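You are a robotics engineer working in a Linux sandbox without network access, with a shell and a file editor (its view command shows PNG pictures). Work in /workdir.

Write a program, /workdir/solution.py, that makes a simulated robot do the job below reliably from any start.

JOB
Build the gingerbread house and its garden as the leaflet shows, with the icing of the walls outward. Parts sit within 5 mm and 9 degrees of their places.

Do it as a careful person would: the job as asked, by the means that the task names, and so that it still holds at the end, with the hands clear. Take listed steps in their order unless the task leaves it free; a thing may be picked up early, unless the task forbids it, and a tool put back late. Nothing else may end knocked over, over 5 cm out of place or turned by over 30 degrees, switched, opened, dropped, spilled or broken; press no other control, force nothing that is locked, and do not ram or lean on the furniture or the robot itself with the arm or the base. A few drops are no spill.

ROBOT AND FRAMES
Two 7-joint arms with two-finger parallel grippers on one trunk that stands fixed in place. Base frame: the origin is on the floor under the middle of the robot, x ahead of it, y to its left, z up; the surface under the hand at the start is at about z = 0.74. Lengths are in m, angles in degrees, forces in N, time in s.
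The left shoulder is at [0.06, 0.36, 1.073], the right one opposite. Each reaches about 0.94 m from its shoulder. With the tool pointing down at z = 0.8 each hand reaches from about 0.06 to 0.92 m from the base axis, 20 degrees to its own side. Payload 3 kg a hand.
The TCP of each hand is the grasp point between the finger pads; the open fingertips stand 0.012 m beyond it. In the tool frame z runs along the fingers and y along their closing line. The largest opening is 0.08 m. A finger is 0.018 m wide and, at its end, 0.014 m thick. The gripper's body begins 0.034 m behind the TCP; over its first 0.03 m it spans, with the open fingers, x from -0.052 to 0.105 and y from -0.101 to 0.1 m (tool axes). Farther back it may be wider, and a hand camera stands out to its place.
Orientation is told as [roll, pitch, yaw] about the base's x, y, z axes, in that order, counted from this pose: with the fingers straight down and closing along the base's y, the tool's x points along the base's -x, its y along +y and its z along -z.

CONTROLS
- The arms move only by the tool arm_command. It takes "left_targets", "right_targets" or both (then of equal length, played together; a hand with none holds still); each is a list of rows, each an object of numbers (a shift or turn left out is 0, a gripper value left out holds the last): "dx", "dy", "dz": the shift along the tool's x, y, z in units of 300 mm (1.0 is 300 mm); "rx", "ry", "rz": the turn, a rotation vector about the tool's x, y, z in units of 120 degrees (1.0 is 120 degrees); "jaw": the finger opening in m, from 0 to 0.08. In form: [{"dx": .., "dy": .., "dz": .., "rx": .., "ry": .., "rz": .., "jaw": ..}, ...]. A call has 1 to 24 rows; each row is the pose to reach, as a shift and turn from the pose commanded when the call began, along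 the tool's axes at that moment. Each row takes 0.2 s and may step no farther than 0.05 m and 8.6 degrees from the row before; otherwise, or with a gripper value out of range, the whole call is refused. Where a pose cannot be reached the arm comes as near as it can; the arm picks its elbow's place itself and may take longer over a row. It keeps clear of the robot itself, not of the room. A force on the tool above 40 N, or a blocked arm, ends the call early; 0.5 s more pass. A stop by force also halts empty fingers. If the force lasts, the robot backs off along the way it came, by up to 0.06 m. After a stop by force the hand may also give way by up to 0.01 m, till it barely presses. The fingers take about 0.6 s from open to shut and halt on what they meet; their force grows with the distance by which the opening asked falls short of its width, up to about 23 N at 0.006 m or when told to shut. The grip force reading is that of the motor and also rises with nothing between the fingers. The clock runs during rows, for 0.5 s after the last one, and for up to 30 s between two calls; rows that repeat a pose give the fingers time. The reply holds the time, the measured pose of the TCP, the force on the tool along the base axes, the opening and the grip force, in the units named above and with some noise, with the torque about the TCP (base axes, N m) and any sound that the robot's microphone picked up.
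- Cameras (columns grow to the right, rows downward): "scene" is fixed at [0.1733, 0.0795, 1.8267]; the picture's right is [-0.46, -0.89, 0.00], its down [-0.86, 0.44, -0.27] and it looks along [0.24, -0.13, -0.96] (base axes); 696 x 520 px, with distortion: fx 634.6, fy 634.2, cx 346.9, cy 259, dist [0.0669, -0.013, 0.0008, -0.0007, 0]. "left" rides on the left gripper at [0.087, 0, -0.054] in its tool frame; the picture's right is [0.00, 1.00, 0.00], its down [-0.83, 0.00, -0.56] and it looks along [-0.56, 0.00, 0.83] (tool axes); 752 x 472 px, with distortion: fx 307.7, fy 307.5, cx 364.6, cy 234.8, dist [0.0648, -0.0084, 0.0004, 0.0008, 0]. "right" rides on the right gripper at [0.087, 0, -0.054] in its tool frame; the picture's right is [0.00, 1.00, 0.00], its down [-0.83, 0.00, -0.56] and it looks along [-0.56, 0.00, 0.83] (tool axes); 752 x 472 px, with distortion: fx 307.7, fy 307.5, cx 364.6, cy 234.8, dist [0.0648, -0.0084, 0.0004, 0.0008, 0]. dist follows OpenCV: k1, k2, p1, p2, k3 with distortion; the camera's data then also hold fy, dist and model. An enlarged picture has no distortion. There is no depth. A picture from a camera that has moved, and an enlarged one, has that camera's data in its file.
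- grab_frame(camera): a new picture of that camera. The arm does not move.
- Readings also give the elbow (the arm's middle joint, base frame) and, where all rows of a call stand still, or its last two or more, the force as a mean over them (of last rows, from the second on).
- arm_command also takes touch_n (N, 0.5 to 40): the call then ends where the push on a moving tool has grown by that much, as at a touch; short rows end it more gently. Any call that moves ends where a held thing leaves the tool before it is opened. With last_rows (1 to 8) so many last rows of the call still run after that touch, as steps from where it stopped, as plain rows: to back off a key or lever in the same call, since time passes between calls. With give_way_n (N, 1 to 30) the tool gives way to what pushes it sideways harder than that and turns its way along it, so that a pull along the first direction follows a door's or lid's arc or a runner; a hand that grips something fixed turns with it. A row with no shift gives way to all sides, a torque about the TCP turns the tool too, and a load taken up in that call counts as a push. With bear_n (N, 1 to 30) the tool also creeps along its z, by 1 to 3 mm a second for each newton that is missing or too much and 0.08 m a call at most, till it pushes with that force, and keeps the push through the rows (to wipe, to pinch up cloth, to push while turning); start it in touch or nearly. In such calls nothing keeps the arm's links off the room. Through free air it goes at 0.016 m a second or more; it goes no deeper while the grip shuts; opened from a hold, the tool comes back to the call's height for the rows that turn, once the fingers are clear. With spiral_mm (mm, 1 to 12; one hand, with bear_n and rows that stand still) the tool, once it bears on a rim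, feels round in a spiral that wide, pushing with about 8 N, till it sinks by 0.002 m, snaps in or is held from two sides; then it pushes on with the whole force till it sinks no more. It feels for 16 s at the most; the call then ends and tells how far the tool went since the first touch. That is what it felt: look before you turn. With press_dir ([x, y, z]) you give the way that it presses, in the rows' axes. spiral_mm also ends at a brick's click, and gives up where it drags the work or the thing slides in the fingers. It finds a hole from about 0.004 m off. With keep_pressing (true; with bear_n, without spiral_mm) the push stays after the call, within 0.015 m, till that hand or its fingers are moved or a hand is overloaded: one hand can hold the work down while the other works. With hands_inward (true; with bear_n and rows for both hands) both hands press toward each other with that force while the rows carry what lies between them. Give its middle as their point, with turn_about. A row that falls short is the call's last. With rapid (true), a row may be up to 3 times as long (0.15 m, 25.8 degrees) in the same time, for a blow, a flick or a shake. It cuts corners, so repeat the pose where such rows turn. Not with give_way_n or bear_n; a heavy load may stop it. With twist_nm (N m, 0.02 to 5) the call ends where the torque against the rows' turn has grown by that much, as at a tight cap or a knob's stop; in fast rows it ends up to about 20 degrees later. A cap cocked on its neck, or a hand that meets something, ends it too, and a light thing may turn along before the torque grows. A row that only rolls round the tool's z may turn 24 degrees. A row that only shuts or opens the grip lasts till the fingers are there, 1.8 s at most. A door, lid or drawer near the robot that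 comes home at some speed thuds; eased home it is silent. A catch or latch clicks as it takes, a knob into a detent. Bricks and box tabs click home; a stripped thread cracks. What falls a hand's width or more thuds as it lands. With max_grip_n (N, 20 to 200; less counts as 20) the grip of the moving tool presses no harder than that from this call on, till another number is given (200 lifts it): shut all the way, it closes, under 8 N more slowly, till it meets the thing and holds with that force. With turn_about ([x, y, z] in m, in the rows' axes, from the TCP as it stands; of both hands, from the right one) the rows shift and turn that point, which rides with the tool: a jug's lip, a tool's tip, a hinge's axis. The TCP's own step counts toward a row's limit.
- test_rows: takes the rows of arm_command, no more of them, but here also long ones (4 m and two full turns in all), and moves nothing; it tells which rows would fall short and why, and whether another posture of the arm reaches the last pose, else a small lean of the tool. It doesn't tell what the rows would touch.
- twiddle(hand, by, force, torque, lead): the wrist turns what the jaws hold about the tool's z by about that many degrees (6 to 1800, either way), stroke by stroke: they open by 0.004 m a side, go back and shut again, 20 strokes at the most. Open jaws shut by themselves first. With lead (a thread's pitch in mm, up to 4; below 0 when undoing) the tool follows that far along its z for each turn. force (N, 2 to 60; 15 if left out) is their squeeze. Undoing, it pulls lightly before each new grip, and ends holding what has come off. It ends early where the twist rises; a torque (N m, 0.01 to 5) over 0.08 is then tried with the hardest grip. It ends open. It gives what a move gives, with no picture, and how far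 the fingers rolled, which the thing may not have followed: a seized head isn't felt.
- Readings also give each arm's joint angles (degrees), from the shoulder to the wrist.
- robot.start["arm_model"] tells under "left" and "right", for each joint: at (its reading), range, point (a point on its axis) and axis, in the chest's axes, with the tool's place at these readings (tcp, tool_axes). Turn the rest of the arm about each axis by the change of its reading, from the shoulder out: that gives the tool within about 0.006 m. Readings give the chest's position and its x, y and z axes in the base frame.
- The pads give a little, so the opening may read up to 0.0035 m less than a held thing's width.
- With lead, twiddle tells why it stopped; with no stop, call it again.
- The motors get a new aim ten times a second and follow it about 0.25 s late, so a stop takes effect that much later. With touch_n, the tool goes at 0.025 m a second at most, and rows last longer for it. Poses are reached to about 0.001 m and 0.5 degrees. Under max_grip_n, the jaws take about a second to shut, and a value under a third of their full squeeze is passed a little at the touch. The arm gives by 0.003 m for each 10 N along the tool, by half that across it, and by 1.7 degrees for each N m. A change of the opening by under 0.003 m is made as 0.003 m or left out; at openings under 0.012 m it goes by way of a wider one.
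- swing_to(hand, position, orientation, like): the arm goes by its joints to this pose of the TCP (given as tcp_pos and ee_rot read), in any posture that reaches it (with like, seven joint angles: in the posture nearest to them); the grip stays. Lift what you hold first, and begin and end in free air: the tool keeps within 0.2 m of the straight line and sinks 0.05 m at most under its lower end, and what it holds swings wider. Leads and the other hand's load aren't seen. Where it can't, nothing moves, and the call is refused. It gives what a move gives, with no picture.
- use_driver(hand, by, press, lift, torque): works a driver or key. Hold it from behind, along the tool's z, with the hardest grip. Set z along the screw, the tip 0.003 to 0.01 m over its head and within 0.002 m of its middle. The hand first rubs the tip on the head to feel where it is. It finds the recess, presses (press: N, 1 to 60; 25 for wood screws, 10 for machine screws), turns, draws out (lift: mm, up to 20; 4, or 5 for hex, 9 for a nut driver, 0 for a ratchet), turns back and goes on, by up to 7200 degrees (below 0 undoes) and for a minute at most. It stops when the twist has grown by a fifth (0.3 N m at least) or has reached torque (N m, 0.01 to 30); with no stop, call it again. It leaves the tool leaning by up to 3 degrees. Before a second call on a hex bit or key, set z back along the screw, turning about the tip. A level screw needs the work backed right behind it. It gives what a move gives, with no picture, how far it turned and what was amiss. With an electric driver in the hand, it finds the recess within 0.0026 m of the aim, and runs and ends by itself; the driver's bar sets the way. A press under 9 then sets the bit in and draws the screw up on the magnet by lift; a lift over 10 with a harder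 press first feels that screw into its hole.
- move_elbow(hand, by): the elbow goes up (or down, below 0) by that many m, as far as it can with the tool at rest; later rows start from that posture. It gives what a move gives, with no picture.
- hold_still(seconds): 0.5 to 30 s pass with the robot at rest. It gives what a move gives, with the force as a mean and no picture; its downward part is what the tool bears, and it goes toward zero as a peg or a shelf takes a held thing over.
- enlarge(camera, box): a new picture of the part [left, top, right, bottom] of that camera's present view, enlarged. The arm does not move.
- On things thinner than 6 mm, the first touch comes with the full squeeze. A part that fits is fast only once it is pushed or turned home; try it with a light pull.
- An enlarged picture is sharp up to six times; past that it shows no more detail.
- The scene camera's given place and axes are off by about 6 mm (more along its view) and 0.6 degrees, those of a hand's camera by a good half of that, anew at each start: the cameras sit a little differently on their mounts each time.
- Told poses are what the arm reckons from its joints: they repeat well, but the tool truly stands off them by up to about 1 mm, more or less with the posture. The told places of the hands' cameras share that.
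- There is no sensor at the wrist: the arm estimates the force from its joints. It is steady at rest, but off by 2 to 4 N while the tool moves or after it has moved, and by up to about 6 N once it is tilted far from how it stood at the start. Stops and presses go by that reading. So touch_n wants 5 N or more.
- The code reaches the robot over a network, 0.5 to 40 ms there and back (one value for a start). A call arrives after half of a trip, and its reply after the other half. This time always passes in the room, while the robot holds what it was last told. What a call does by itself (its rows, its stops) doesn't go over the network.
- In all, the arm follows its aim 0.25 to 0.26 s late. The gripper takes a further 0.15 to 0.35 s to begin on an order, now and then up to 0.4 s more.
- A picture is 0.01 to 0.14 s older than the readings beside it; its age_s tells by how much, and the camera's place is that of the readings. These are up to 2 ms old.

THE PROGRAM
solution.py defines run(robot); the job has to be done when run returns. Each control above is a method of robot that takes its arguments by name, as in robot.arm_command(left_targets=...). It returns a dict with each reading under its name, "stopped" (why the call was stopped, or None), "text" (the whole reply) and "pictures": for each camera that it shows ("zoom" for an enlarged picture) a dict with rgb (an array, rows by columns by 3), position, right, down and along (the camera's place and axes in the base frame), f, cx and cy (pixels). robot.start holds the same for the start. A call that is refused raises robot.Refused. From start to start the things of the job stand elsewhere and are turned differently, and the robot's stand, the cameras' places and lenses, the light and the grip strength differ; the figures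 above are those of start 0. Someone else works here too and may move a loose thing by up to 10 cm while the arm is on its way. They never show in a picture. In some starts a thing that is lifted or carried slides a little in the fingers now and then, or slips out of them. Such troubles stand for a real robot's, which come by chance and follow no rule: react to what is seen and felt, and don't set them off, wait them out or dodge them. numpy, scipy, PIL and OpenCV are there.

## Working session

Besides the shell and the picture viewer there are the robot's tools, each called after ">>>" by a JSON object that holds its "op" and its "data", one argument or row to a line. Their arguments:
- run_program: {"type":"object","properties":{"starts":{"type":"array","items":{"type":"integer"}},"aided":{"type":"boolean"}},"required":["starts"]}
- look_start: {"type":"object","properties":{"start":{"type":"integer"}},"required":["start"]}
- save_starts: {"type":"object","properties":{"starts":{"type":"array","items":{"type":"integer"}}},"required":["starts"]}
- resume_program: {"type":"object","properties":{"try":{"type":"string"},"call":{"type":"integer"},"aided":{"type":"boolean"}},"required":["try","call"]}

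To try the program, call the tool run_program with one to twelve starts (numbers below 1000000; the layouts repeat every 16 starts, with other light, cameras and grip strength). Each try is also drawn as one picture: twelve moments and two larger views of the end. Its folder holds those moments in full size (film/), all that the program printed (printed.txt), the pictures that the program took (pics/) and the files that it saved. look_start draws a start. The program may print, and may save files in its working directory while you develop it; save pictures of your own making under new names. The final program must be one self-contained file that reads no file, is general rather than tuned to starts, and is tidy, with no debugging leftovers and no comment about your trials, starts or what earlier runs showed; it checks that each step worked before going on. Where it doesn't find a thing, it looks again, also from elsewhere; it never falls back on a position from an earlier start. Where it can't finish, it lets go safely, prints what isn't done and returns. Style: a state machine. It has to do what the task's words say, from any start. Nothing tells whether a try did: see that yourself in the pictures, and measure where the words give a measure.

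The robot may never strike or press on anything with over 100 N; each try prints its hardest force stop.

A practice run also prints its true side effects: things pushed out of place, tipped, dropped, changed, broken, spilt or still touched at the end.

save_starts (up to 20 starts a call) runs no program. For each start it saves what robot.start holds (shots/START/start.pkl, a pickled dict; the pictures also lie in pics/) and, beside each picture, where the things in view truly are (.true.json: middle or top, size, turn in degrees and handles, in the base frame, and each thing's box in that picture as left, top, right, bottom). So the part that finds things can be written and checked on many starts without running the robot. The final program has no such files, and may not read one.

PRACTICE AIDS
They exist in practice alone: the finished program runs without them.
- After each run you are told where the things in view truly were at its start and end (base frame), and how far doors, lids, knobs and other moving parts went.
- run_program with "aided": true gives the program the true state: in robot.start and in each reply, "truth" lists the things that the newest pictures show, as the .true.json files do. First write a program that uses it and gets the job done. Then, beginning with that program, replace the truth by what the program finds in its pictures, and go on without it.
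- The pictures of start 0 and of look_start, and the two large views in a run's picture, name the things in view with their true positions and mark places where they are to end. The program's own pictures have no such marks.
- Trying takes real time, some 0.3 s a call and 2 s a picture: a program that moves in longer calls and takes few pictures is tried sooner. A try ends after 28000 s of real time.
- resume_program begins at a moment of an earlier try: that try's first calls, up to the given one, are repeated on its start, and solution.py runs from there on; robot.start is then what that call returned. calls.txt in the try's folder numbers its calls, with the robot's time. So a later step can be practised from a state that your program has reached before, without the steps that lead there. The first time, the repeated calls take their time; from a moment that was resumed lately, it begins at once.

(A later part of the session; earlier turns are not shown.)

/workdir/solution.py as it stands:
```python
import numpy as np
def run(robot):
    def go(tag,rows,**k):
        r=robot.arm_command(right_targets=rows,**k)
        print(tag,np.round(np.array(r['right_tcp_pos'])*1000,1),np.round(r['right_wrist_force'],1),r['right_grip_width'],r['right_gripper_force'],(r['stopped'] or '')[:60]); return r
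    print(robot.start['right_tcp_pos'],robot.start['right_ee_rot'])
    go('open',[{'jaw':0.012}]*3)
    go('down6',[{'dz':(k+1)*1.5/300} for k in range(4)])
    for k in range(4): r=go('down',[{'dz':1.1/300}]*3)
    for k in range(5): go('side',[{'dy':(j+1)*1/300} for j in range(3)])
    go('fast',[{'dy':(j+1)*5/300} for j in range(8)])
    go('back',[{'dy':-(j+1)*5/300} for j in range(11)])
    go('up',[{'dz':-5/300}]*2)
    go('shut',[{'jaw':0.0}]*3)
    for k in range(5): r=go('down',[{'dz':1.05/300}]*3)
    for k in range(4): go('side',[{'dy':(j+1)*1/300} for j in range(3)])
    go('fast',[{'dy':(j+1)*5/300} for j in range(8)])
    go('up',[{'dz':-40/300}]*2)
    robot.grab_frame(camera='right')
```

```bash
cd /workdir && cat dev/src/65_world.py
```

```text
# ---------------------------------------------------------------------------------------- world

class World:
    """What is believed about the things on the table, and the looks that keep the belief true."""

    TABLE = ((150, 950), (-750, 750))
    OVERLOOKS = ((480, 240, 1120), (400, 300, 1200), (560, 200, 1180))
    GAUGE_VIEWS = ((0, 0), (45, 39), (-45, 44), (-135, 34), (-90, 4), (-90, 35), (90, 30))
    STANDING = (1.5, 1.5, 0.5, 1.5, 1.0, 1.5)

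    def __init__(self, rig):
        self.rig, self.arms = rig, rig.arms
        self.base, self.rack, self.board = self.slabs = [Body(BASE), Body(RACK), Body(BOARD)]
        self.parts, self.leaflets, self.table = [], [], 740.0

    def scene(self, *without):
        return [body for body in self.slabs + self.parts if body.pose is not None and body not in without]

    def waiting(self):
        """The parts that are in sight, not held and not yet built in."""
        return [part for part in self.scene(*self.slabs, *(arm.load for arm in self.arms)) if part.step is None]

    def floor(self, points):
        return ground(points, self.slabs, self.table)

    def relief(self, *without, extra=()):
        beside = [] if self.rack.pose is None else [Body(NEIGHBOURS, self.rack.pose)]
        return Relief([*self.scene(*without), *self.leaflets, *beside, *extra], self.table)

    def planner(self, arm):
        return Planner(arm, self.relief(arm.load))

    def nearest_arms(self, point):
        return self.arms if point[1] > self.base.centre[1] else self.arms[::-1]

    def shift(self, slab, pose):
        """Believes the slab to be at the pose, with all that stands in it."""
        for part in self.scene(*self.slabs):
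            if part.slab is slab:
                part.pose = pose @ inverse(slab.pose) @ part.pose
        slab.pose = pose

    def park(self, arm):
        """Takes the arm out of the way, up and to its own side; the other one first if that is the only way."""
        for mover in (arm, arm.other, arm):
            rest = frame((350, 540 * mover.side, 1120), rz=20 * mover.side) @ DOWN
            if (norm(offset(mover.tool, rest)) < 20 or self.planner(mover).go(rest)) and mover is arm:
                return
        raise Setback(f"no free way for the {arm.name} arm")

    def bring(self, arm, tool, joints):
        """Travels with an arm, after taking the other one away if it stands in the way."""
        planner = self.planner(arm)
        if planner.slack(joints[None], True).any() or not planner.way(arm.joints, joints):
            self.park(arm.other)
        if not planner.visit([(tool, joints)]):
            self.park(arm.other)
            if not planner.go(tool):
                raise Setback(f"no free way for the {arm.name} arm")

    def overlook(self):
        """Views from high above, and the rough poses of the base, the rack and the board in them."""
        views, known = [], self.base.pose is not None
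        yaws = heading(self.base.pose[:3, 0]) + np.arange(-45, 46, 3) if known else range(0, 360, 3)
        for x, y, z in self.OVERLOOKS:
            for arm in self.arms:
                self.planner(arm).go(frame((x, y * arm.side, z), ry=20) @ DOWN)
            views += [arm.look() for arm in self.arms]
            base = match_template(views, WHITE, self.table + BASE_HEIGHT, slab_template(BASE), self.TABLE, 4, yaws)
            trays = match_template(views, WOOD | GINGER, self.table + TRAY_HEIGHT, slab_template(RACK), self.TABLE, 4,
                                   range(-180, 0, 3), 2)
            found = base + sorted(trays, key=lambda peak: -peak[1][1, 3])
            if min(score for score, _ in found) > (0.15 if known else 0.3):
                return views, [fit(Body(slab.shape, pose), views, [], SLIDING, (12, 6, 4)).pose
                               for slab, (_, pose) in zip(self.slabs, found)]
        raise Setback("the base, the rack and the board were not all found")

    def recheck(self):
        """Looks whether the base, the rack or the board has been moved, and follows it.  Returns whether one has."""
        moves = [(slab, pose) for slab, pose in zip(self.slabs, self.overlook()[1])
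                 if norm(offset(slab.pose, pose) / (6, 6, 20, 9, 9, 2.5)) > 1]
        for slab, pose in moves:
            self.shift(slab, pose)
        for slab, _ in moves:
            self.sweep(slab, self.waiting())
        return bool(moves)

    def gauge(self, arm):
        """Views of the empty base from several sides, each with the base's fit in it."""
        shots, planner = [], self.planner(arm)
        for yaw, slant in self.GAUGE_VIEWS:
            tool = planner.aimed(self.base.pose[:3, 3], 270, yaw * arm.side, slant)
            if len(shots) < 5 and planner.go(tool):
                view = arm.look()
                found = fit(self.base, [view], [], (10, 10, 8, 0.7, 0.7, 3), (12, 6, 3))
                found = fit(Body(BASE, found.pose), [view], [], FREE, (2, 1.5))
                if found.quality > 0.4:
                    shots.append((view, found))
        if len(shots) < 3:
            raise Setback(f"the {arm.name} camera did not see the base well")
        return shots

    def survey(self):
        """Finds the slabs, calibrates the cameras on the base and then finds the leaflets and the parts."""
        self.parts = []
        views, (self.base.pose, self.rack.pose, self.board.pose) = self.overlook()
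        views = dict(zip(views, itertools.cycle(self.arms)))
        back = moved(self.base.pose, BASE.corners)[:, 0].max()
        self.leaflets = [Body(LEAFLET, frame((back + 20, y, self.table), rz=-90)) for y in (-460, 0, 460)]
        shots = []
        for arm in self.arms[::-1]:
            self.park(arm.other)
            shots += [(arm, view, found) for view, found in self.gauge(arm)]
        mounts, shifts, self.base.pose = calibrate([(self.arms.index(arm), view.pose, found) for arm, view, found in shots],
                                                   self.base.pose)
        self.table = self.base.pose[2, 3] - BASE_HEIGHT
        self.rack.pose[2, 3] = self.board.pose[2, 3] = self.table + TRAY_HEIGHT
        views.update({view: arm for arm, view, _ in shots})
        for arm, mount, shift in zip(self.arms, mounts, shifts):
            whites = [view.tint(moved(found.pose, BASE.core * (1, 1, 0))) for by, view, found in shots if by is arm]
            gain = 1 / np.median(whites, 0)
            arm.mount, arm.shift, arm.gain = arm.mount @ mount, arm.shift + shift, arm.gain * gain
            for view in (view for view, by in views.items() if by is arm):
                view.pose, view.rgb, view.maps = shifted(view.pose @ mount, shift), view.rgb * np.float32(gain), {}
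        peaks = match_template(list(views), WHITE, self.table, leaflet_template, ((back - 40, 1000), (-700, 900)), 4,
                               range(-130, -50, 2), 2)
        self.leaflets = [Body(LEAFLET, pose) for score, pose in peaks if score > 0.55] or self.leaflets
        for slab, kit in ((self.rack, RACK_PARTS), (self.board, BOARD_PARTS)):
            self.parts += [Part(kind, None if home is None else slab, None if home is None else slab.pose @ home)
                           for kind, home in kit]
        self.sweep(self.rack, self.parts[:len(RACK_PARTS)])
        self.sweep(self.board, self.parts[len(RACK_PARTS):])

    def sweep(self, slab, parts, aside=(0, 0, 0)):
        """Looks over a slab, or beside it, from three sides, and finds the parts anew."""
        middle = slab.pose[:3, 3] + (-20, 25 * (slab is self.board), 0) + aside
        points = middle + box((-120, 0, 120), (-150, 0, 150), (25,))
        views = self.views_of(points, self.scene(), 3, (320,), (5, 30), None)
        self.follow(slab, views, 0 if slab is not self.base else 1)
        self.locate(parts, views, middle)

    def locate(self, parts, views, middle):
        """Checks the parts against the views, and searches round the middle for those that are not where they were."""
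        for part in parts:
            if part.pose is not None and sum(view.sees(part.marks, self.scene(part), 8).mean() for view in views) > 1.2:
                found = self.fit_part(part, views)
                if found.quality > (0.25 if part.slab else 0.5):
                    part.pose = found.pose
                else:
                    part.pose = part.slab = None
        area = np.r_[middle[:2] - 260, self.table + 3], np.r_[middle[:2] + 260, self.table + 80]
        for part in parts * 2:
            if part.pose is None:
                self.find(part, views, area)
        for part in parts:
            if part.pose is not None:
                self.face(part, views)

    def vacancies(self, kind):
        """The empty holes that are meant for parts of a kind, each as its slab and the pose of a part in it."""
        taken = [part.pose[:3, 3] for part in self.scene(*self.slabs) if part.kind is kind]
        kits = (self.rack, RACK_PARTS), (self.board, BOARD_PARTS), (self.base, [step[:2] for step in STEPS])
        holes = [(slab, slab.pose @ home) for slab, kit in kits for owner, home in kit if owner is kind and kind.depth > 10]
        return [(slab, pose) for slab, pose in holes if all(norm(place - pose[:3, 3]) > 10 for place in taken)]

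    def find(self, part, views, area):
        """Looks for a lost part in the empty holes that are meant for it, and then all over the area."""
        scene = self.scene()
        for slab, pose in self.vacancies(part.kind):
            found = self.fit_part(Part(part.kind, slab, pose), views)
            if found.quality > 0.55:
                part.pose, part.slab = found.pose, slab
                return
        for found in Search(part.shape, views, scene, self.floor).fits(area)[:3]:
            if found.quality > 0.55 and distance_to(scene, moved(found.pose, part.shape.centre)[None]) > 0:
                part.pose = found.pose
                part.pose = self.fit_part(part, views).pose
                part.slab = self.holder(part)
                return

    def holder(self, part):
        """The slab in which the part stands, or None."""
        if part.kind.depth > 10 and part.pose[2, 2] > 0.97:
            for slab in self.slabs:
                foot = moved(inverse(slab.pose), part.foot)
                if foot[2] < -7 and (np.abs(foot[:2]) < slab.shape.corners[:, :2].max(0) - 8).all():
                    return slab
        return None

    def face(self, part, views):
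        """Believes a wall to be turned round if the views show its icing on the other side."""
        if part.shape in (GABLE, WALL):
            front, back = (sum(view.icing(Body(part.shape, part.pose @ spin), self.scene(part)) for view in views)
                           for spin in part.shape.spins)
            if back > front + 15:
                part.pose = part.pose @ HALF_TURN

    def fit_part(self, part, views):
        """The fit of a part near where it is believed to be, standing in its hole or lying loose."""
        if part.slab is None:
            return refine(part.kind, part.pose, views, self.scene(part), self.floor)
        spread = self.STANDING if part.shape.colours[0] == GINGER else (1.5, 1.5, 0.7, 3, 3, 20)
        return fit(part, views, self.scene(part), spread, axes=part.mouth)

    def gather(self, views, count, middle, radius, distances, slants, worth, witness=None):
        """Adds views of a place until there are count of them, each from the viewpoint that is then worth most.

        They are taken by the nearer arm if it can, or else by the witness, a planner for the arm that holds nothing.
        """
        for arm in [witness.arm] if witness else sorted(self.nearest_arms(middle), key=lambda arm: bool(arm.load)):
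            if len(views) < count and not witness:
                self.park(arm.other)
            planner = witness or self.planner(arm)
            while len(views) < count and planner.visit(planner.viewpoints(middle, distances, slants, worth)):
                views.append(arm.look(middle if radius else None, radius))

    def views_of(self, points, scene, count, distances, slants, radius):
        """Views that show most of the points, from different sides."""
        views, middle = [], points.mean(0)

        def worth(camera):
            apart = min([angle(middle - camera.origin, middle - view.origin) for view in views], default=0)
            return 4 * camera.sees(points, scene, 8).mean() + 2 * ramp(apart, 0, 60)

        self.gather(views, count, middle, radius, distances, slants, worth)
        if len(views) < 2:
            raise Setback("a place cannot be looked at")
        return views

    def study(self, part):
        """Close views of a part from different sides."""
        return self.views_of(part.marks, self.scene(part), 2, (210, 270), (15, 35, 50), part.shape.radius + 25)

    def examine(self, part, view, witness=None):
        """Two views, corrected by the base, that add most to what a given view tells about a part; and that view."""
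        views, scene, point, told = [view] if view else [], self.scene(part) + self.leaflets, part.foot, {}

        def worth(camera):
            told.update({seen: seen.information(part, scene, point) for seen in views if seen not in told})
            known = np.diag([3.0, 3, 3, 6, 6, 6]) ** 2
            known = inverse(inverse(known) + sum(told.values()) + camera.information(part, scene, point))
            return -1.5 * np.log(np.diag(known) @ (1, 1, 0.4, 0.1, 0.1, 0.05 * (len(part.kind.spins) <= 2)))

        stations = ((300, 380, 460), (45, 57, 68)) if witness else ((230, 300), (20, 40, 58))
        self.gather(views, len(views) + 2, (part.centre + point) / 2, part.shape.radius + 45, *stations, worth, witness)
        for seen in views[bool(view):]:
            self.anchor(seen, point)
        return views[::-1]

    def anchor(self, view, point):
        """Corrects the view's pose by the base as it shows round a point, and returns the correction."""
        found = fit(self.base, [view], self.scene(self.base), (1, 1, 0.7, 0.03, 0.03, 0.15), (3, 2, 1.5), frame(point))
        correction = self.base.pose @ inverse(found.pose)
        view.pose = correction @ view.pose
        return correction

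    def follow(self, slab, views, least=1):
        """Follows a slab that was pushed a little, by more than least.  Returns whether the views show it there."""
        found = fit(slab, views, self.scene(slab), (5, 5, 0.7, 0.03, 0.03, 1.5), (10, 5, 2.5, 1.5))
        change, quality = offset(slab.pose, found.pose), found.quality if len(views) > 1 else found.last
        if quality > 0.4 and max(norm(change[:2]) / 2, abs(change[5]) / 0.8) > least:
            self.shift(slab, slab.pose @ frame((*change[:2], 0), rz=change[5]))
        return quality > 0.4

    def judge(self, part, views):
        """The fit of a part that should be built in."""
        if part.pegged:
            return fit_either(part, views, self.scene(part), (0.5, 0.5, 1, 1.5, 1.5, 3), (0.7, 0.7, 4, 6, 6, 10), 0.05, part.mouth)
        return fit_either(part, views, self.scene(part), (0.7, 0.7, 1, 0.8, 0.8, 1.2), (3, 3, 4, 5, 5, 6),
                          0.2 if part.shape.radius < 20 else 0.08)

    def in_place(self, pose, step, strict):
        """Whether a part at the pose has done the step; strictly, with a margin for the errors of the eye."""
        place = self.base.pose @ step.goal
        shift, turn = difference(step.kind.shape, pose, place)
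        return ((shift < 3.8 and turn < 6 if strict else shift < 5 and turn < 9)
                and (len(step.kind.spins) > 1 or pose[:3, 1] @ place[:3, 1] > 0))


class Strategy:
    """Decides by which arm and grip a part is moved, and where it is laid down in between if one grip will not do."""

    def __init__(self, world):
        self.world = world

    def goal(self, step):
        base = self.world.base
        return Target(base.pose @ shifted(step.goal, (step.aside, 0, 0)), base, step.kind.depth, step.kind.drops, step)

    def planners(self, part, relief):
        return [Planner(arm, relief) for arm in self.world.nearest_arms(part.centre)]

    @staticmethod
    def cheapest(planners, kind, pickings, target, bound=np.inf):
        """The best plan of the nearer arm, unless the other has a much better one; or None."""
        plan = planners[0].plan(kind, pickings, target, bound)
        if not plan or plan.cost > 5:
            return planners[1].plan(kind, pickings, target, plan.cost - 1.5 if plan else bound) or plan
        return plan

    def direct(self, part, target):
        """The plan for bringing the part to the target with one grip, or None."""
        planners = self.planners(part, self.world.relief(part))
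        return self.cheapest(planners, part.kind, planners[0].pickings(part), target)

    def shelves(self, part, rest, shun):
        """Targets at which the part could be set on the board, the roomiest first; shun is a part to keep away from."""
        board, others = self.world.board, [other for other in self.world.waiting() if other is not part]
        spots = moved(board.pose, box(range(-90, 91, 15), range(-120, 121, 15), (0,)))
        room = np.full(len(spots), 100.0)
        for other in others:
            tall = other is shun or other.marks[:, 2].max() > board.pose[2, 3] + 35
            room = np.minimum(room, norm(spots[:, None, :2] - other.marks[:, :2]).min(1) - 40 * tall)
        room -= norm(spots - board.centre) / 5
        relief, rest = self.world.relief(part), shifted(rest, -moved(rest, part.shape.centre) * (1, 1, 0))
        yaws, used = range(0, 360, 360 if len(part.kind.spins) > 2 and rest[2, 2] > 0.99 else 45), []
        for spot in spots[np.argsort(-room)]:
            if len(used) < 4 and all(norm(spot - other) >= 55 for other in used):
                poses = np.array([frame(spot, rz=heading(board.pose[:3, 0]) + yaw) @ rest for yaw in yaws])
                points = moved(poses, part.shape.skin)
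                fits = ((np.abs(moved(inverse(board.pose), points)[..., :2]) < (112, 147)).all((1, 2))
                        & (relief.clearance(points + 9 * UP) >= 8))
                used += [spot] * bool(fits.any())
                yield from map(Target, poses[fits])

    def detour(self, part, target, shun, bound):
        """The plan for setting the part down so that it is easy to bring to the target from there; or None.

        It is set on the board or, if it is pegged and due, stood in its own hole at another turn.
        Where no stage leads on at once, it may still be worth bringing the part out into the open.
        """
        planners, best = self.planners(part, self.world.relief(part)), None
        pickings = planners[0].pickings(part)
        dead_end = 30 if shun or (part.detours < 2 and not part.slab) else np.inf
        for rank, rest in enumerate([part.kind.rests[0], *part.kind.slants] if pickings else ()):
            stages = list(self.shelves(part, rest, shun))
            if part.pegged and not shun and not part.slab:
                stages += [Target(target.pose @ frame(rz=yaw), target.slab, target.depth, target.drops)
                           for yaw in range(45, 360 // len(part.kind.spins), 45)]
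            for stage in stages:
                plan = self.cheapest(planners, part.kind, pickings, stage, bound)
                if not plan or (best and bound < 30 and best.cost < plan.cost + 0.5 and not stage.slab
                                and norm(best.target.pose[:3, 3] - stage.pose[:3, 3]) > 50):
                    continue
                onward = planners[0].pickings(Part(part.kind, stage.slab, stage.pose))
                onward = self.cheapest(planners, part.kind, onward, target, bound - plan.cost)
                total = plan.cost + (onward.cost if onward else dead_end + 4 * rank)
                if total < bound:
                    bound, best = total, plan
            if best and bound < 30:
                break
        return best

    def relay(self, part, target):
        """The plans of two hands: one lifts a fallen plate and offers it upright, the other takes it on.  Or None."""
        world, relief, relays = self.world, self.world.relief(part), []
        for giver in self.planners(part, relief):
            taker = Planner(giver.arm.other, relief)
            slab = world.rack if taker.arm.side > 0 else world.board
            for (hold, stances), yaw in itertools.product(giver.pickings(part), range(0, 360, 30)):
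                pose = frame((*slab.centre[:2], world.table + 230), rz=yaw)
                tool = pose @ hold.tool
                if tool[1, 2] * taker.arm.side < 0.8 or tool[2, 0] > 0:
                    continue
                pick, posture = giver.best_stance(stances), giver.posture(tool)
                if pick and posture:
                    beside = Planner(taker.arm, Relief(hand_bodies(tool, hold.width), world.table))
                    if onward := taker.plan(part.kind, beside.pickings(Part(part.kind, slab, pose)), target):
                        cost = hold.cost + pick.cost + posture[0] / 2 + onward.cost
                        relays.append(Plan(cost, giver.arm, hold, pick, target, Relay(tool, posture[1], onward)))
        return min(relays, key=lambda plan: plan.cost, default=None)

    def within_reach(self, part, *without, extra=(), bound=11):
        """Whether the part could be gripped, with some things taken away and others added."""
        planners = self.planners(part, self.world.relief(part, *without, extra=extra))
        return any(planner.best_stance(stances, bound - hold.cost)
                   for hold, stances in planners[0].pickings(part) for planner in planners)

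    def obstacle(self, part):
        """The loose or pegged part that has to be moved before this one can be gripped or else shoved; or None."""
        near = sorted((other for other in self.world.waiting()
                       if other is not part and other.detours < 2 and other.slab is not self.world.rack),
                      key=lambda other: norm(other.centre - part.centre) + 100 * (other.kind is CANDY_CANE))[:5]
        for frees, counts in ((self.within_reach, (1, 2, 3)), (self.shove, (0, 1))):
            for group in itertools.chain(*(itertools.combinations(near, count) for count in counts)):
                if frees(part, *group):
                    return next((other for other in group if self.within_reach(other)), None)
        return None

    def shove(self, part, *without):
        """The arm, the stance and the shift by which shut fingers can push a part to where it can be gripped; or None.

        The part is taken to slide on the ground, and to turn the more the farther off its middle it is pushed.
        """
        if part.slab:
            return None
        world, body, skin = self.world, moved(part.pose, part.shape.pieces[0]), moved(part.pose, part.shape.skin)
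        around, relief = world.relief(*without), world.relief(part, *without)
        middle, inertia = np.r_[body.mean(0)[:2], world.floor(body.mean(0))], body[:, :2].var(0).sum() / 3
        front = min(middle[0], *(moved(slab.pose, slab.shape.corners)[:, 0].min() for slab in world.slabs))
        yaws = [heading(part.pose[:3, 2]) + yaw for yaw in range(0, 360, 90 if part.kind is SUGAR_STICK else 45)]
        yaws += [heading(slab.pose[:3, 0]) + yaw for slab in world.slabs for yaw in range(0, 360, 90)
                 if norm(slab.centre - middle) < 220 and part.kind is not SUGAR_STICK]
        pushes = []
        for yaw, aside in itertools.product(yaws, (0, 6, -6, 42, -42)):
            track = frame(middle, rz=yaw)
            met = moved(inverse(track), skin)
            met = met[np.abs(met[:, 1] - aside) < 9]
            if len(met) > 3:
                rear, lever = met[met[:, 0] < met[:, 0].min() + 1, :2].mean(0)
                lever *= abs(lever) > 8
                tools = np.array([track @ frame((rear - 4 - half, aside, 14.2), rz=turn + flip) @ DOWN
                                  for half, turn in ((9, 0), (14.5, 90)) for flip in (0, 180)])
                pushes += [(track[:3, 0], lever, tools[free]) for free in [around.hand_clearance(tools, 0) >= 1.5] if free.any()]
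        for distance, (way, lever, tools) in itertools.product((12, 24, 40, 60, 85, 115, 150), pushes):
            travel = np.linspace(0, distance, 8) / (lever ** 2 + inertia)
            poses = np.array([frame(middle + inertia * share * way, rz=-np.degrees(lever * share)) @ frame(-middle) @ part.pose
                              for share in travel])
            end = poses[-1] @ inverse(part.pose) @ frame(middle)
            if (abs(lever * travel[-1]) > 0.8 or end[0, 3] < front - 1 or abs(world.floor(end[:3, 3]) - middle[2]) > 1
                    or relief.clearance(moved(poses, part.shape.core) + UP, 0.6).min() <= 0):
                continue
            room = np.min([relief.hand_clearance(shifted(tools, share * way), 0) for share in np.linspace(0, distance + 4, 8)], 0)
            if room.max() >= 1.5 and self.within_reach(Part(part.kind, None, poses[-1]), part, *without, bound=9):
                stances = [Stance(tightness(room[k]), tools[k], 0, 0, None) for k in np.argsort(-room)]
                for planner in self.planners(part, relief):
                    if stance := planner.best_stance(stances):
                        return Shove(planner.arm, stance, (distance + 4) * way, poses[-1])
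        return None

    def endangered(self, step):
        """A loose part that would be hard to grip once the step is done, or None."""
        loose = [part for part in self.world.waiting() if not part.slab]
        built = Body(step.kind.shape, self.goal(step).pose)
        for part, bound in itertools.product(loose, (7, 11)):
            if (part.kind is not step.kind and not part.detours and norm(part.centre - built.centre) < 220
                    and not self.within_reach(part, *loose, extra=[built], bound=bound)
                    and self.within_reach(part, *loose, bound=bound)):
                return part
        return None
```

```bash
cd /workdir && cat dev/debug.py; cat dev/t30.py; cat dev/w27.py; cat dev/build.py
```

```text
# ---- development only
import pickle, time, traceback, sys, warnings
warnings.filterwarnings('ignore',message='Gimbal')
_LOG=open('log.txt','w',buffering=1); _REC=[]; _VIEWS={}; _N=[0]; _JOB=[None]; _TRUTH=[[]]; _STATE=['']
_NAMES={id(v):k for k,v in list(globals().items()) if isinstance(v,Shape)}
np.set_printoptions(precision=1,suppress=True,linewidth=200)
def _py(T): return np.r_[T[:3,3],Rotation.from_matrix(T[:3,:3]).as_euler('xyz',degrees=True)]
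def _log(*a): print(*a,file=_LOG)
def _idx(j): return -1 if j is None or j.step is None else [s is j.step for s in STEPS].index(True)
def _pack(bs): return [(_NAMES[id(b.shape)],b.pose.copy()) for b in bs]
_sq=Shape.squashed; _KEEP=[]
def _squashed(self,axis,ratio):
    n=_sq(self,axis,ratio); _NAMES[id(n)]=_NAMES[id(self)]; _KEEP.append(n); n.sq=(axis.copy(),ratio); return n
Shape.squashed=_squashed
_call=Rig.call
def _rcall(self,control,**kw):
    _N[0]+=1
    try: r=_call(self,control,**kw)
    except Setback as e:
        _log('   REFUSED',_N[0],str(e)[:100],{k:np.round(v,3).tolist() if k!='hand' else v for k,v in kw.items() if 'targets' not in k},[a.joints.tolist() for a in self.arms]); raise
    if r.get('truth'): _TRUTH[0]=r['truth']
    if r.get('stopped'): _log('   STOP',_N[0],control,r['stopped'][:200].replace('stopped in row','row'),[np.round(r[h+'_wrist_force'],1) for h in('left','right')])
    snd=[l for l in r.get('text','').split('\n') if 'sound' in l.lower() or 'heard' in l.lower()]
    if snd: _log('   SOUND',_N[0],snd)
    return r
Rig.call=_rcall
_look=Arm.look
def _alook(self,*a,**k):
    v=_look(self,*a,**k); v.n=_N[0]; v.arm=self; v.truth=_TRUTH[0]; return v
Arm.look=_alook
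_fit=fit
def fit(body,views,scene,*a,**k):
    f=_fit(body,views,scene,*a,**k); who=sys._getframe(1).f_code.co_name
    if who=='refine': _RF.append(f); return f
    if who=='fit_either': who=sys._getframe(2).f_code.co_name
    if who=='<genexpr>': who='rival'
    if who!='fits' and not (who=='rival' and f.quality<.5): _note(who,body,views,scene,f)
    return f
def _note(who,body,views,scene,f):
    nm=_NAMES[id(body.shape)]; c=moved(f.pose,body.shape.centre)
    _REC.append(dict(who=who,step=_idx(_JOB[0]),state=_STATE[0],name=nm,sq=getattr(body.shape,'sq',None),start=body.pose.copy(),pose=f.pose,q=f.quality,scene=_pack(scene),
        views=[dict(n=v.n,pose=v.pose.copy(),focus=v.focus,middle=v.middle,lens=v.lens,hands=_pack(v.hands),gain=v.arm.gain) for v in views]))
    P=moved(f.pose,body.shape.corners); mid=(P.min(0)+P.max(0))/2
    tr=[(np.array(t['centre'])*1000-mid,t.get('tilt')) for t in views[-1].truth if 'centre' in t and norm(np.array(t['centre'])*1000-mid)<9 and who!='anchor'][:1]
    _log(f'   #{len(_REC)-1} {who} {nm} v{[v.n for v in views]} q={f.quality:.2f}/{f.last:.2f} s{f.support:.0f} d={offset(body.pose,f.pose)}',*(['T',*tr[0]] if tr else []))
_refine=refine; _RF=[]
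def refine(kind,pose,views,scene,floor):
    _RF.clear(); f=_refine(kind,pose,views,scene,floor); _note('refine',Body(kind.shape,pose),views,scene,f)
    _log('      at',_py(f.pose),'rivals',[(round(float(g.quality),2),round(float(angle(g.pose[:3,2],f.pose[:3,2])))) for g in sorted(_RF,key=lambda g:-g.quality) if angle(g.pose[:3,2],f.pose[:3,2])>30][:2]); return f
_face=World.face
def _wface(self,part,views):
    p=part.pose; _face(self,part,views)
    if part.pose is not p: _log('   NOTE FLIPPED',part.kind.name)
World.face=_wface
def _wrap(name):
    m=getattr(Job,name)
    def w(self):
        _JOB[0]=self; _STATE[0]=name; t=time.process_time(); n=_N[0]
        if name!='next': _log(f'{_idx(self)} {name.upper()} call {n} clock {self.world.rig.readings["clock"]:.0f}')
        try: r=m(self)
        except Setback as e:
            _log('   SETBACK',e); raise
        finally:
            if time.process_time()-t>3: _log(f'   cpu {time.process_time()-t:.1f}')
        if name=='plan' and r is State.PICK:
            p=self.route; _log(f'   {self.part.kind.name} {p.arm.name} cost {p.cost:.1f} w {p.hold.width} hold {_py(p.hold.tool@DOWN)} gap {p.pick.gap} tool {_py(p.pick.tool@DOWN)}')
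            if not p.target.step: _log(f'   NOTE detour({self.part.kind.name}{" in hole" if p.target.slab else ""})')
        if name=='pick' and r is State.CARRY: _log(f'   opening {self.arm.opening:.1f} squeeze {self.arm.squeeze:.0f} width {self.route.hold.width}')
        if name=='carry': _log(f'   cost {self.stance.cost:.1f} gap {self.stance.gap} drop {self.stance.drop} height {self.height} tool {_py(self.stance.tool@DOWN)}')
        if name=='verify': _log('   placed',np.round(difference(self.part.shape,self.part.pose,self.world.base.pose@self.step.goal),1),'short',round(self.short,1))
        if name=='measure': _log('   held',offset(inverse(self.route.hold.tool),self.arm.held))
        if name=='next' and _idx(self)>=_STOP: return State.PARK
        if r is State.PARK and name!='inspect' and self.step is not None and _SKIP and not (self.arm and self.arm.load):
            _log('   NOTE SKIPPED'); _SKIPS.append(1); self.candidates()[0].step=self.step; self.inspections=9
            if len(_SKIPS)<3 and _idx(self)>5: return State.NEXT
        return r
    setattr(Job,name,w)
_STOP=99; _SKIP=True; _SKIPS=[]; Job.PATIENCE=7
for _s in State:
    if _s is not State.DONE: _wrap(_s.name.lower())
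_print=print
def print(*a,**k):
    if k: _print(*a,**k)
    elif 'longer' in str(a[0]): _log('   NOTE',*a)
def run(robot):
    try: Job(robot).run()
    except Exception:
        _log(traceback.format_exc()); _print(traceback.format_exc()[-600:])
    finally:
        j=_JOB[0]; _log('END calls',_N[0],'cpu',round(time.process_time()))
        pickle.dump(dict(rec=_REC,parts=[(p.kind.name,p.pose,p.step is not None) for p in j.world.parts],slabs=_pack([s for s in j.world.slabs if s.pose is not None]),leaflets=_pack(j.world.leaflets),
            arms=[(a.mount,a.shift,a.gain) for a in j.world.arms],start=dict(robot.start),homes=[p.slab is not None for p in j.world.parts]),open('rec.pkl','wb'))
from sim import *
import warnings,time; warnings.filterwarnings('ignore')
def py(T): return np.r_[T[:3,3],Rotation.from_matrix(T[:3,:3]).as_euler('xyz',degrees=True)].round()
def build(j,n):
    w=j.world
    for s in STEPS[:n]:
        q=[q for q in w.parts if q.kind is s.kind and q.step is None][0]; q.pose,q.slab,q.step=w.base.pose@s.goal,w.base,s
rng=np.random.default_rng(0)
for lay,n,where in ((1,0,'b'),(2,2,'b'),(3,7,'r'),(4,9,'r'),(5,18,'r'),(6,19,'r')):
    j=world(lay); w=j.world; build(j,n); s=STEPS[n]; p=[p for p in w.parts if p.kind is s.kind and p.step is None][0]; p.slab=None
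    at=w.base.pose@frame((0,-70,0)) if where=='b' else w.rack.pose@frame((0,-30 if n>10 else 5,0))
    p.pose=at@frame(rz=rng.choice([90,-90])+rng.uniform(-20,20) if where=='b' else rng.uniform(-20,20))@LYING_PLATE[rng.integers(2)]@frame((0,0,-20))
    t=time.process_time(); r=j.strategy.relay(p,j.strategy.goal(s))
    print(lay,s.kind.name,len(s.kind.holds),r and (r.arm.name,round(r.cost,1),r.pick.gap,py(r.relay.tool@DOWN),r.relay.joints.round(),py(r.relay.onward.hold.tool@DOWN),round(r.relay.onward.cost,1)),round(time.process_time()-t,1))
    if r:
        g=Planner(r.arm,w.relief(p)); T=r.relay.onward; g.others=T.pick.joints[None]
        c,ra=g.chain.spheres(r.relay.joints[None]); c2,rb=T.arm.chain.spheres(T.pick.joints[None])
        up=T.arm.chain.follow(T.pick.joints,raised(T.pick.tool,200)); g.others=up[None]
        print('     arms',(norm(c[0][:,None]-c2[0])-ra[:,None]-rb).min().round(),'slack above',g.slack(r.relay.joints[None],True))
"""world as recorded at a fit: W(run, idx)"""
from show import *
from sim import Fake
def W(run,k):
    d,R=load(run); r=Fake(); r.start=R['start']; j=Job(r); w=j.world; rec=R['rec'][k]
    w.leaflets=[Body(LEAFLET,p) for n,p in R['leaflets']]
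    kinds={}
    for kd,_ in RACK_PARTS+BOARD_PARTS: kinds[[n for n,v in vars(sol).items() if v is kd.shape][0]]=kd
    L=rec['scene']+[(rec['name'],rec['pose'])]
    for n,p in L:
        if n in('BASE','RACK','BOARD'): getattr(w,n.lower()).pose=p
    for n,p in L:
        if n in kinds:
            q=Part(kinds[n],None,p); q.slab=w.holder(q); w.parts.append(q)
            for s in STEPS:
                if s.kind.shape is q.shape and difference(q.shape,p,w.base.pose@s.goal)[0]<5: q.step=s; q.slab=w.base
    for a,(m,s,g) in zip(w.arms,R['arms']): a.mount,a.shift,a.gain=m,s,g
    return j,d,R
def first(run,name,n=0):
    d,R=load(run); return [k for k,r in enumerate(R['rec']) if r['name']==name][n]
def py(T): return np.r_[T[:3,3],Rotation.from_matrix(T[:3,:3]).as_euler('xyz',degrees=True)].round(1)
"""build.py [dev|final] [extra.py ...] -> /workdir/solution.py (dev appends debug.py); always writes dev/sol.py (for offline use)"""
import sys,glob,os
here=os.path.dirname(os.path.abspath(__file__))
text=''.join(open(f).read() for f in sorted(glob.glob(here+'/src/*.py')))
open(here+'/sol.py','w').write(text)
mode=sys.argv[1] if len(sys.argv)>1 else None
if mode=='dev': text+='\n\n'+open(here+'/debug.py').read()
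for f in sys.argv[2:]: text+='\n\n'+open(f).read()
if mode: open(here+'/../solution.py','w').write(text)
```

```bash
cd /workdir && python dev/build.py dev && cd dev && (OMP_NUM_THREADS=1 timeout 560 python kin.py 0 2>&1 | tail -30)
```

```text
0 0:l0.6 1:l0.9 2:l0.8 3:l1.1 4:r1.3 5:r1.4 6:(PLAN 15s) r7.5>(red g) (PLAN 12s) SHOVE r11.8 7:l1.0 8:l1.7 9:l2.3 10:l2.2 11:r1.5 12:r2.9 13:r2.2 14:r6.5 15:r6.7 16:l3.4 17:r3.6 18:l2.7 19:l6.0 | moves 357 cpu 154
```

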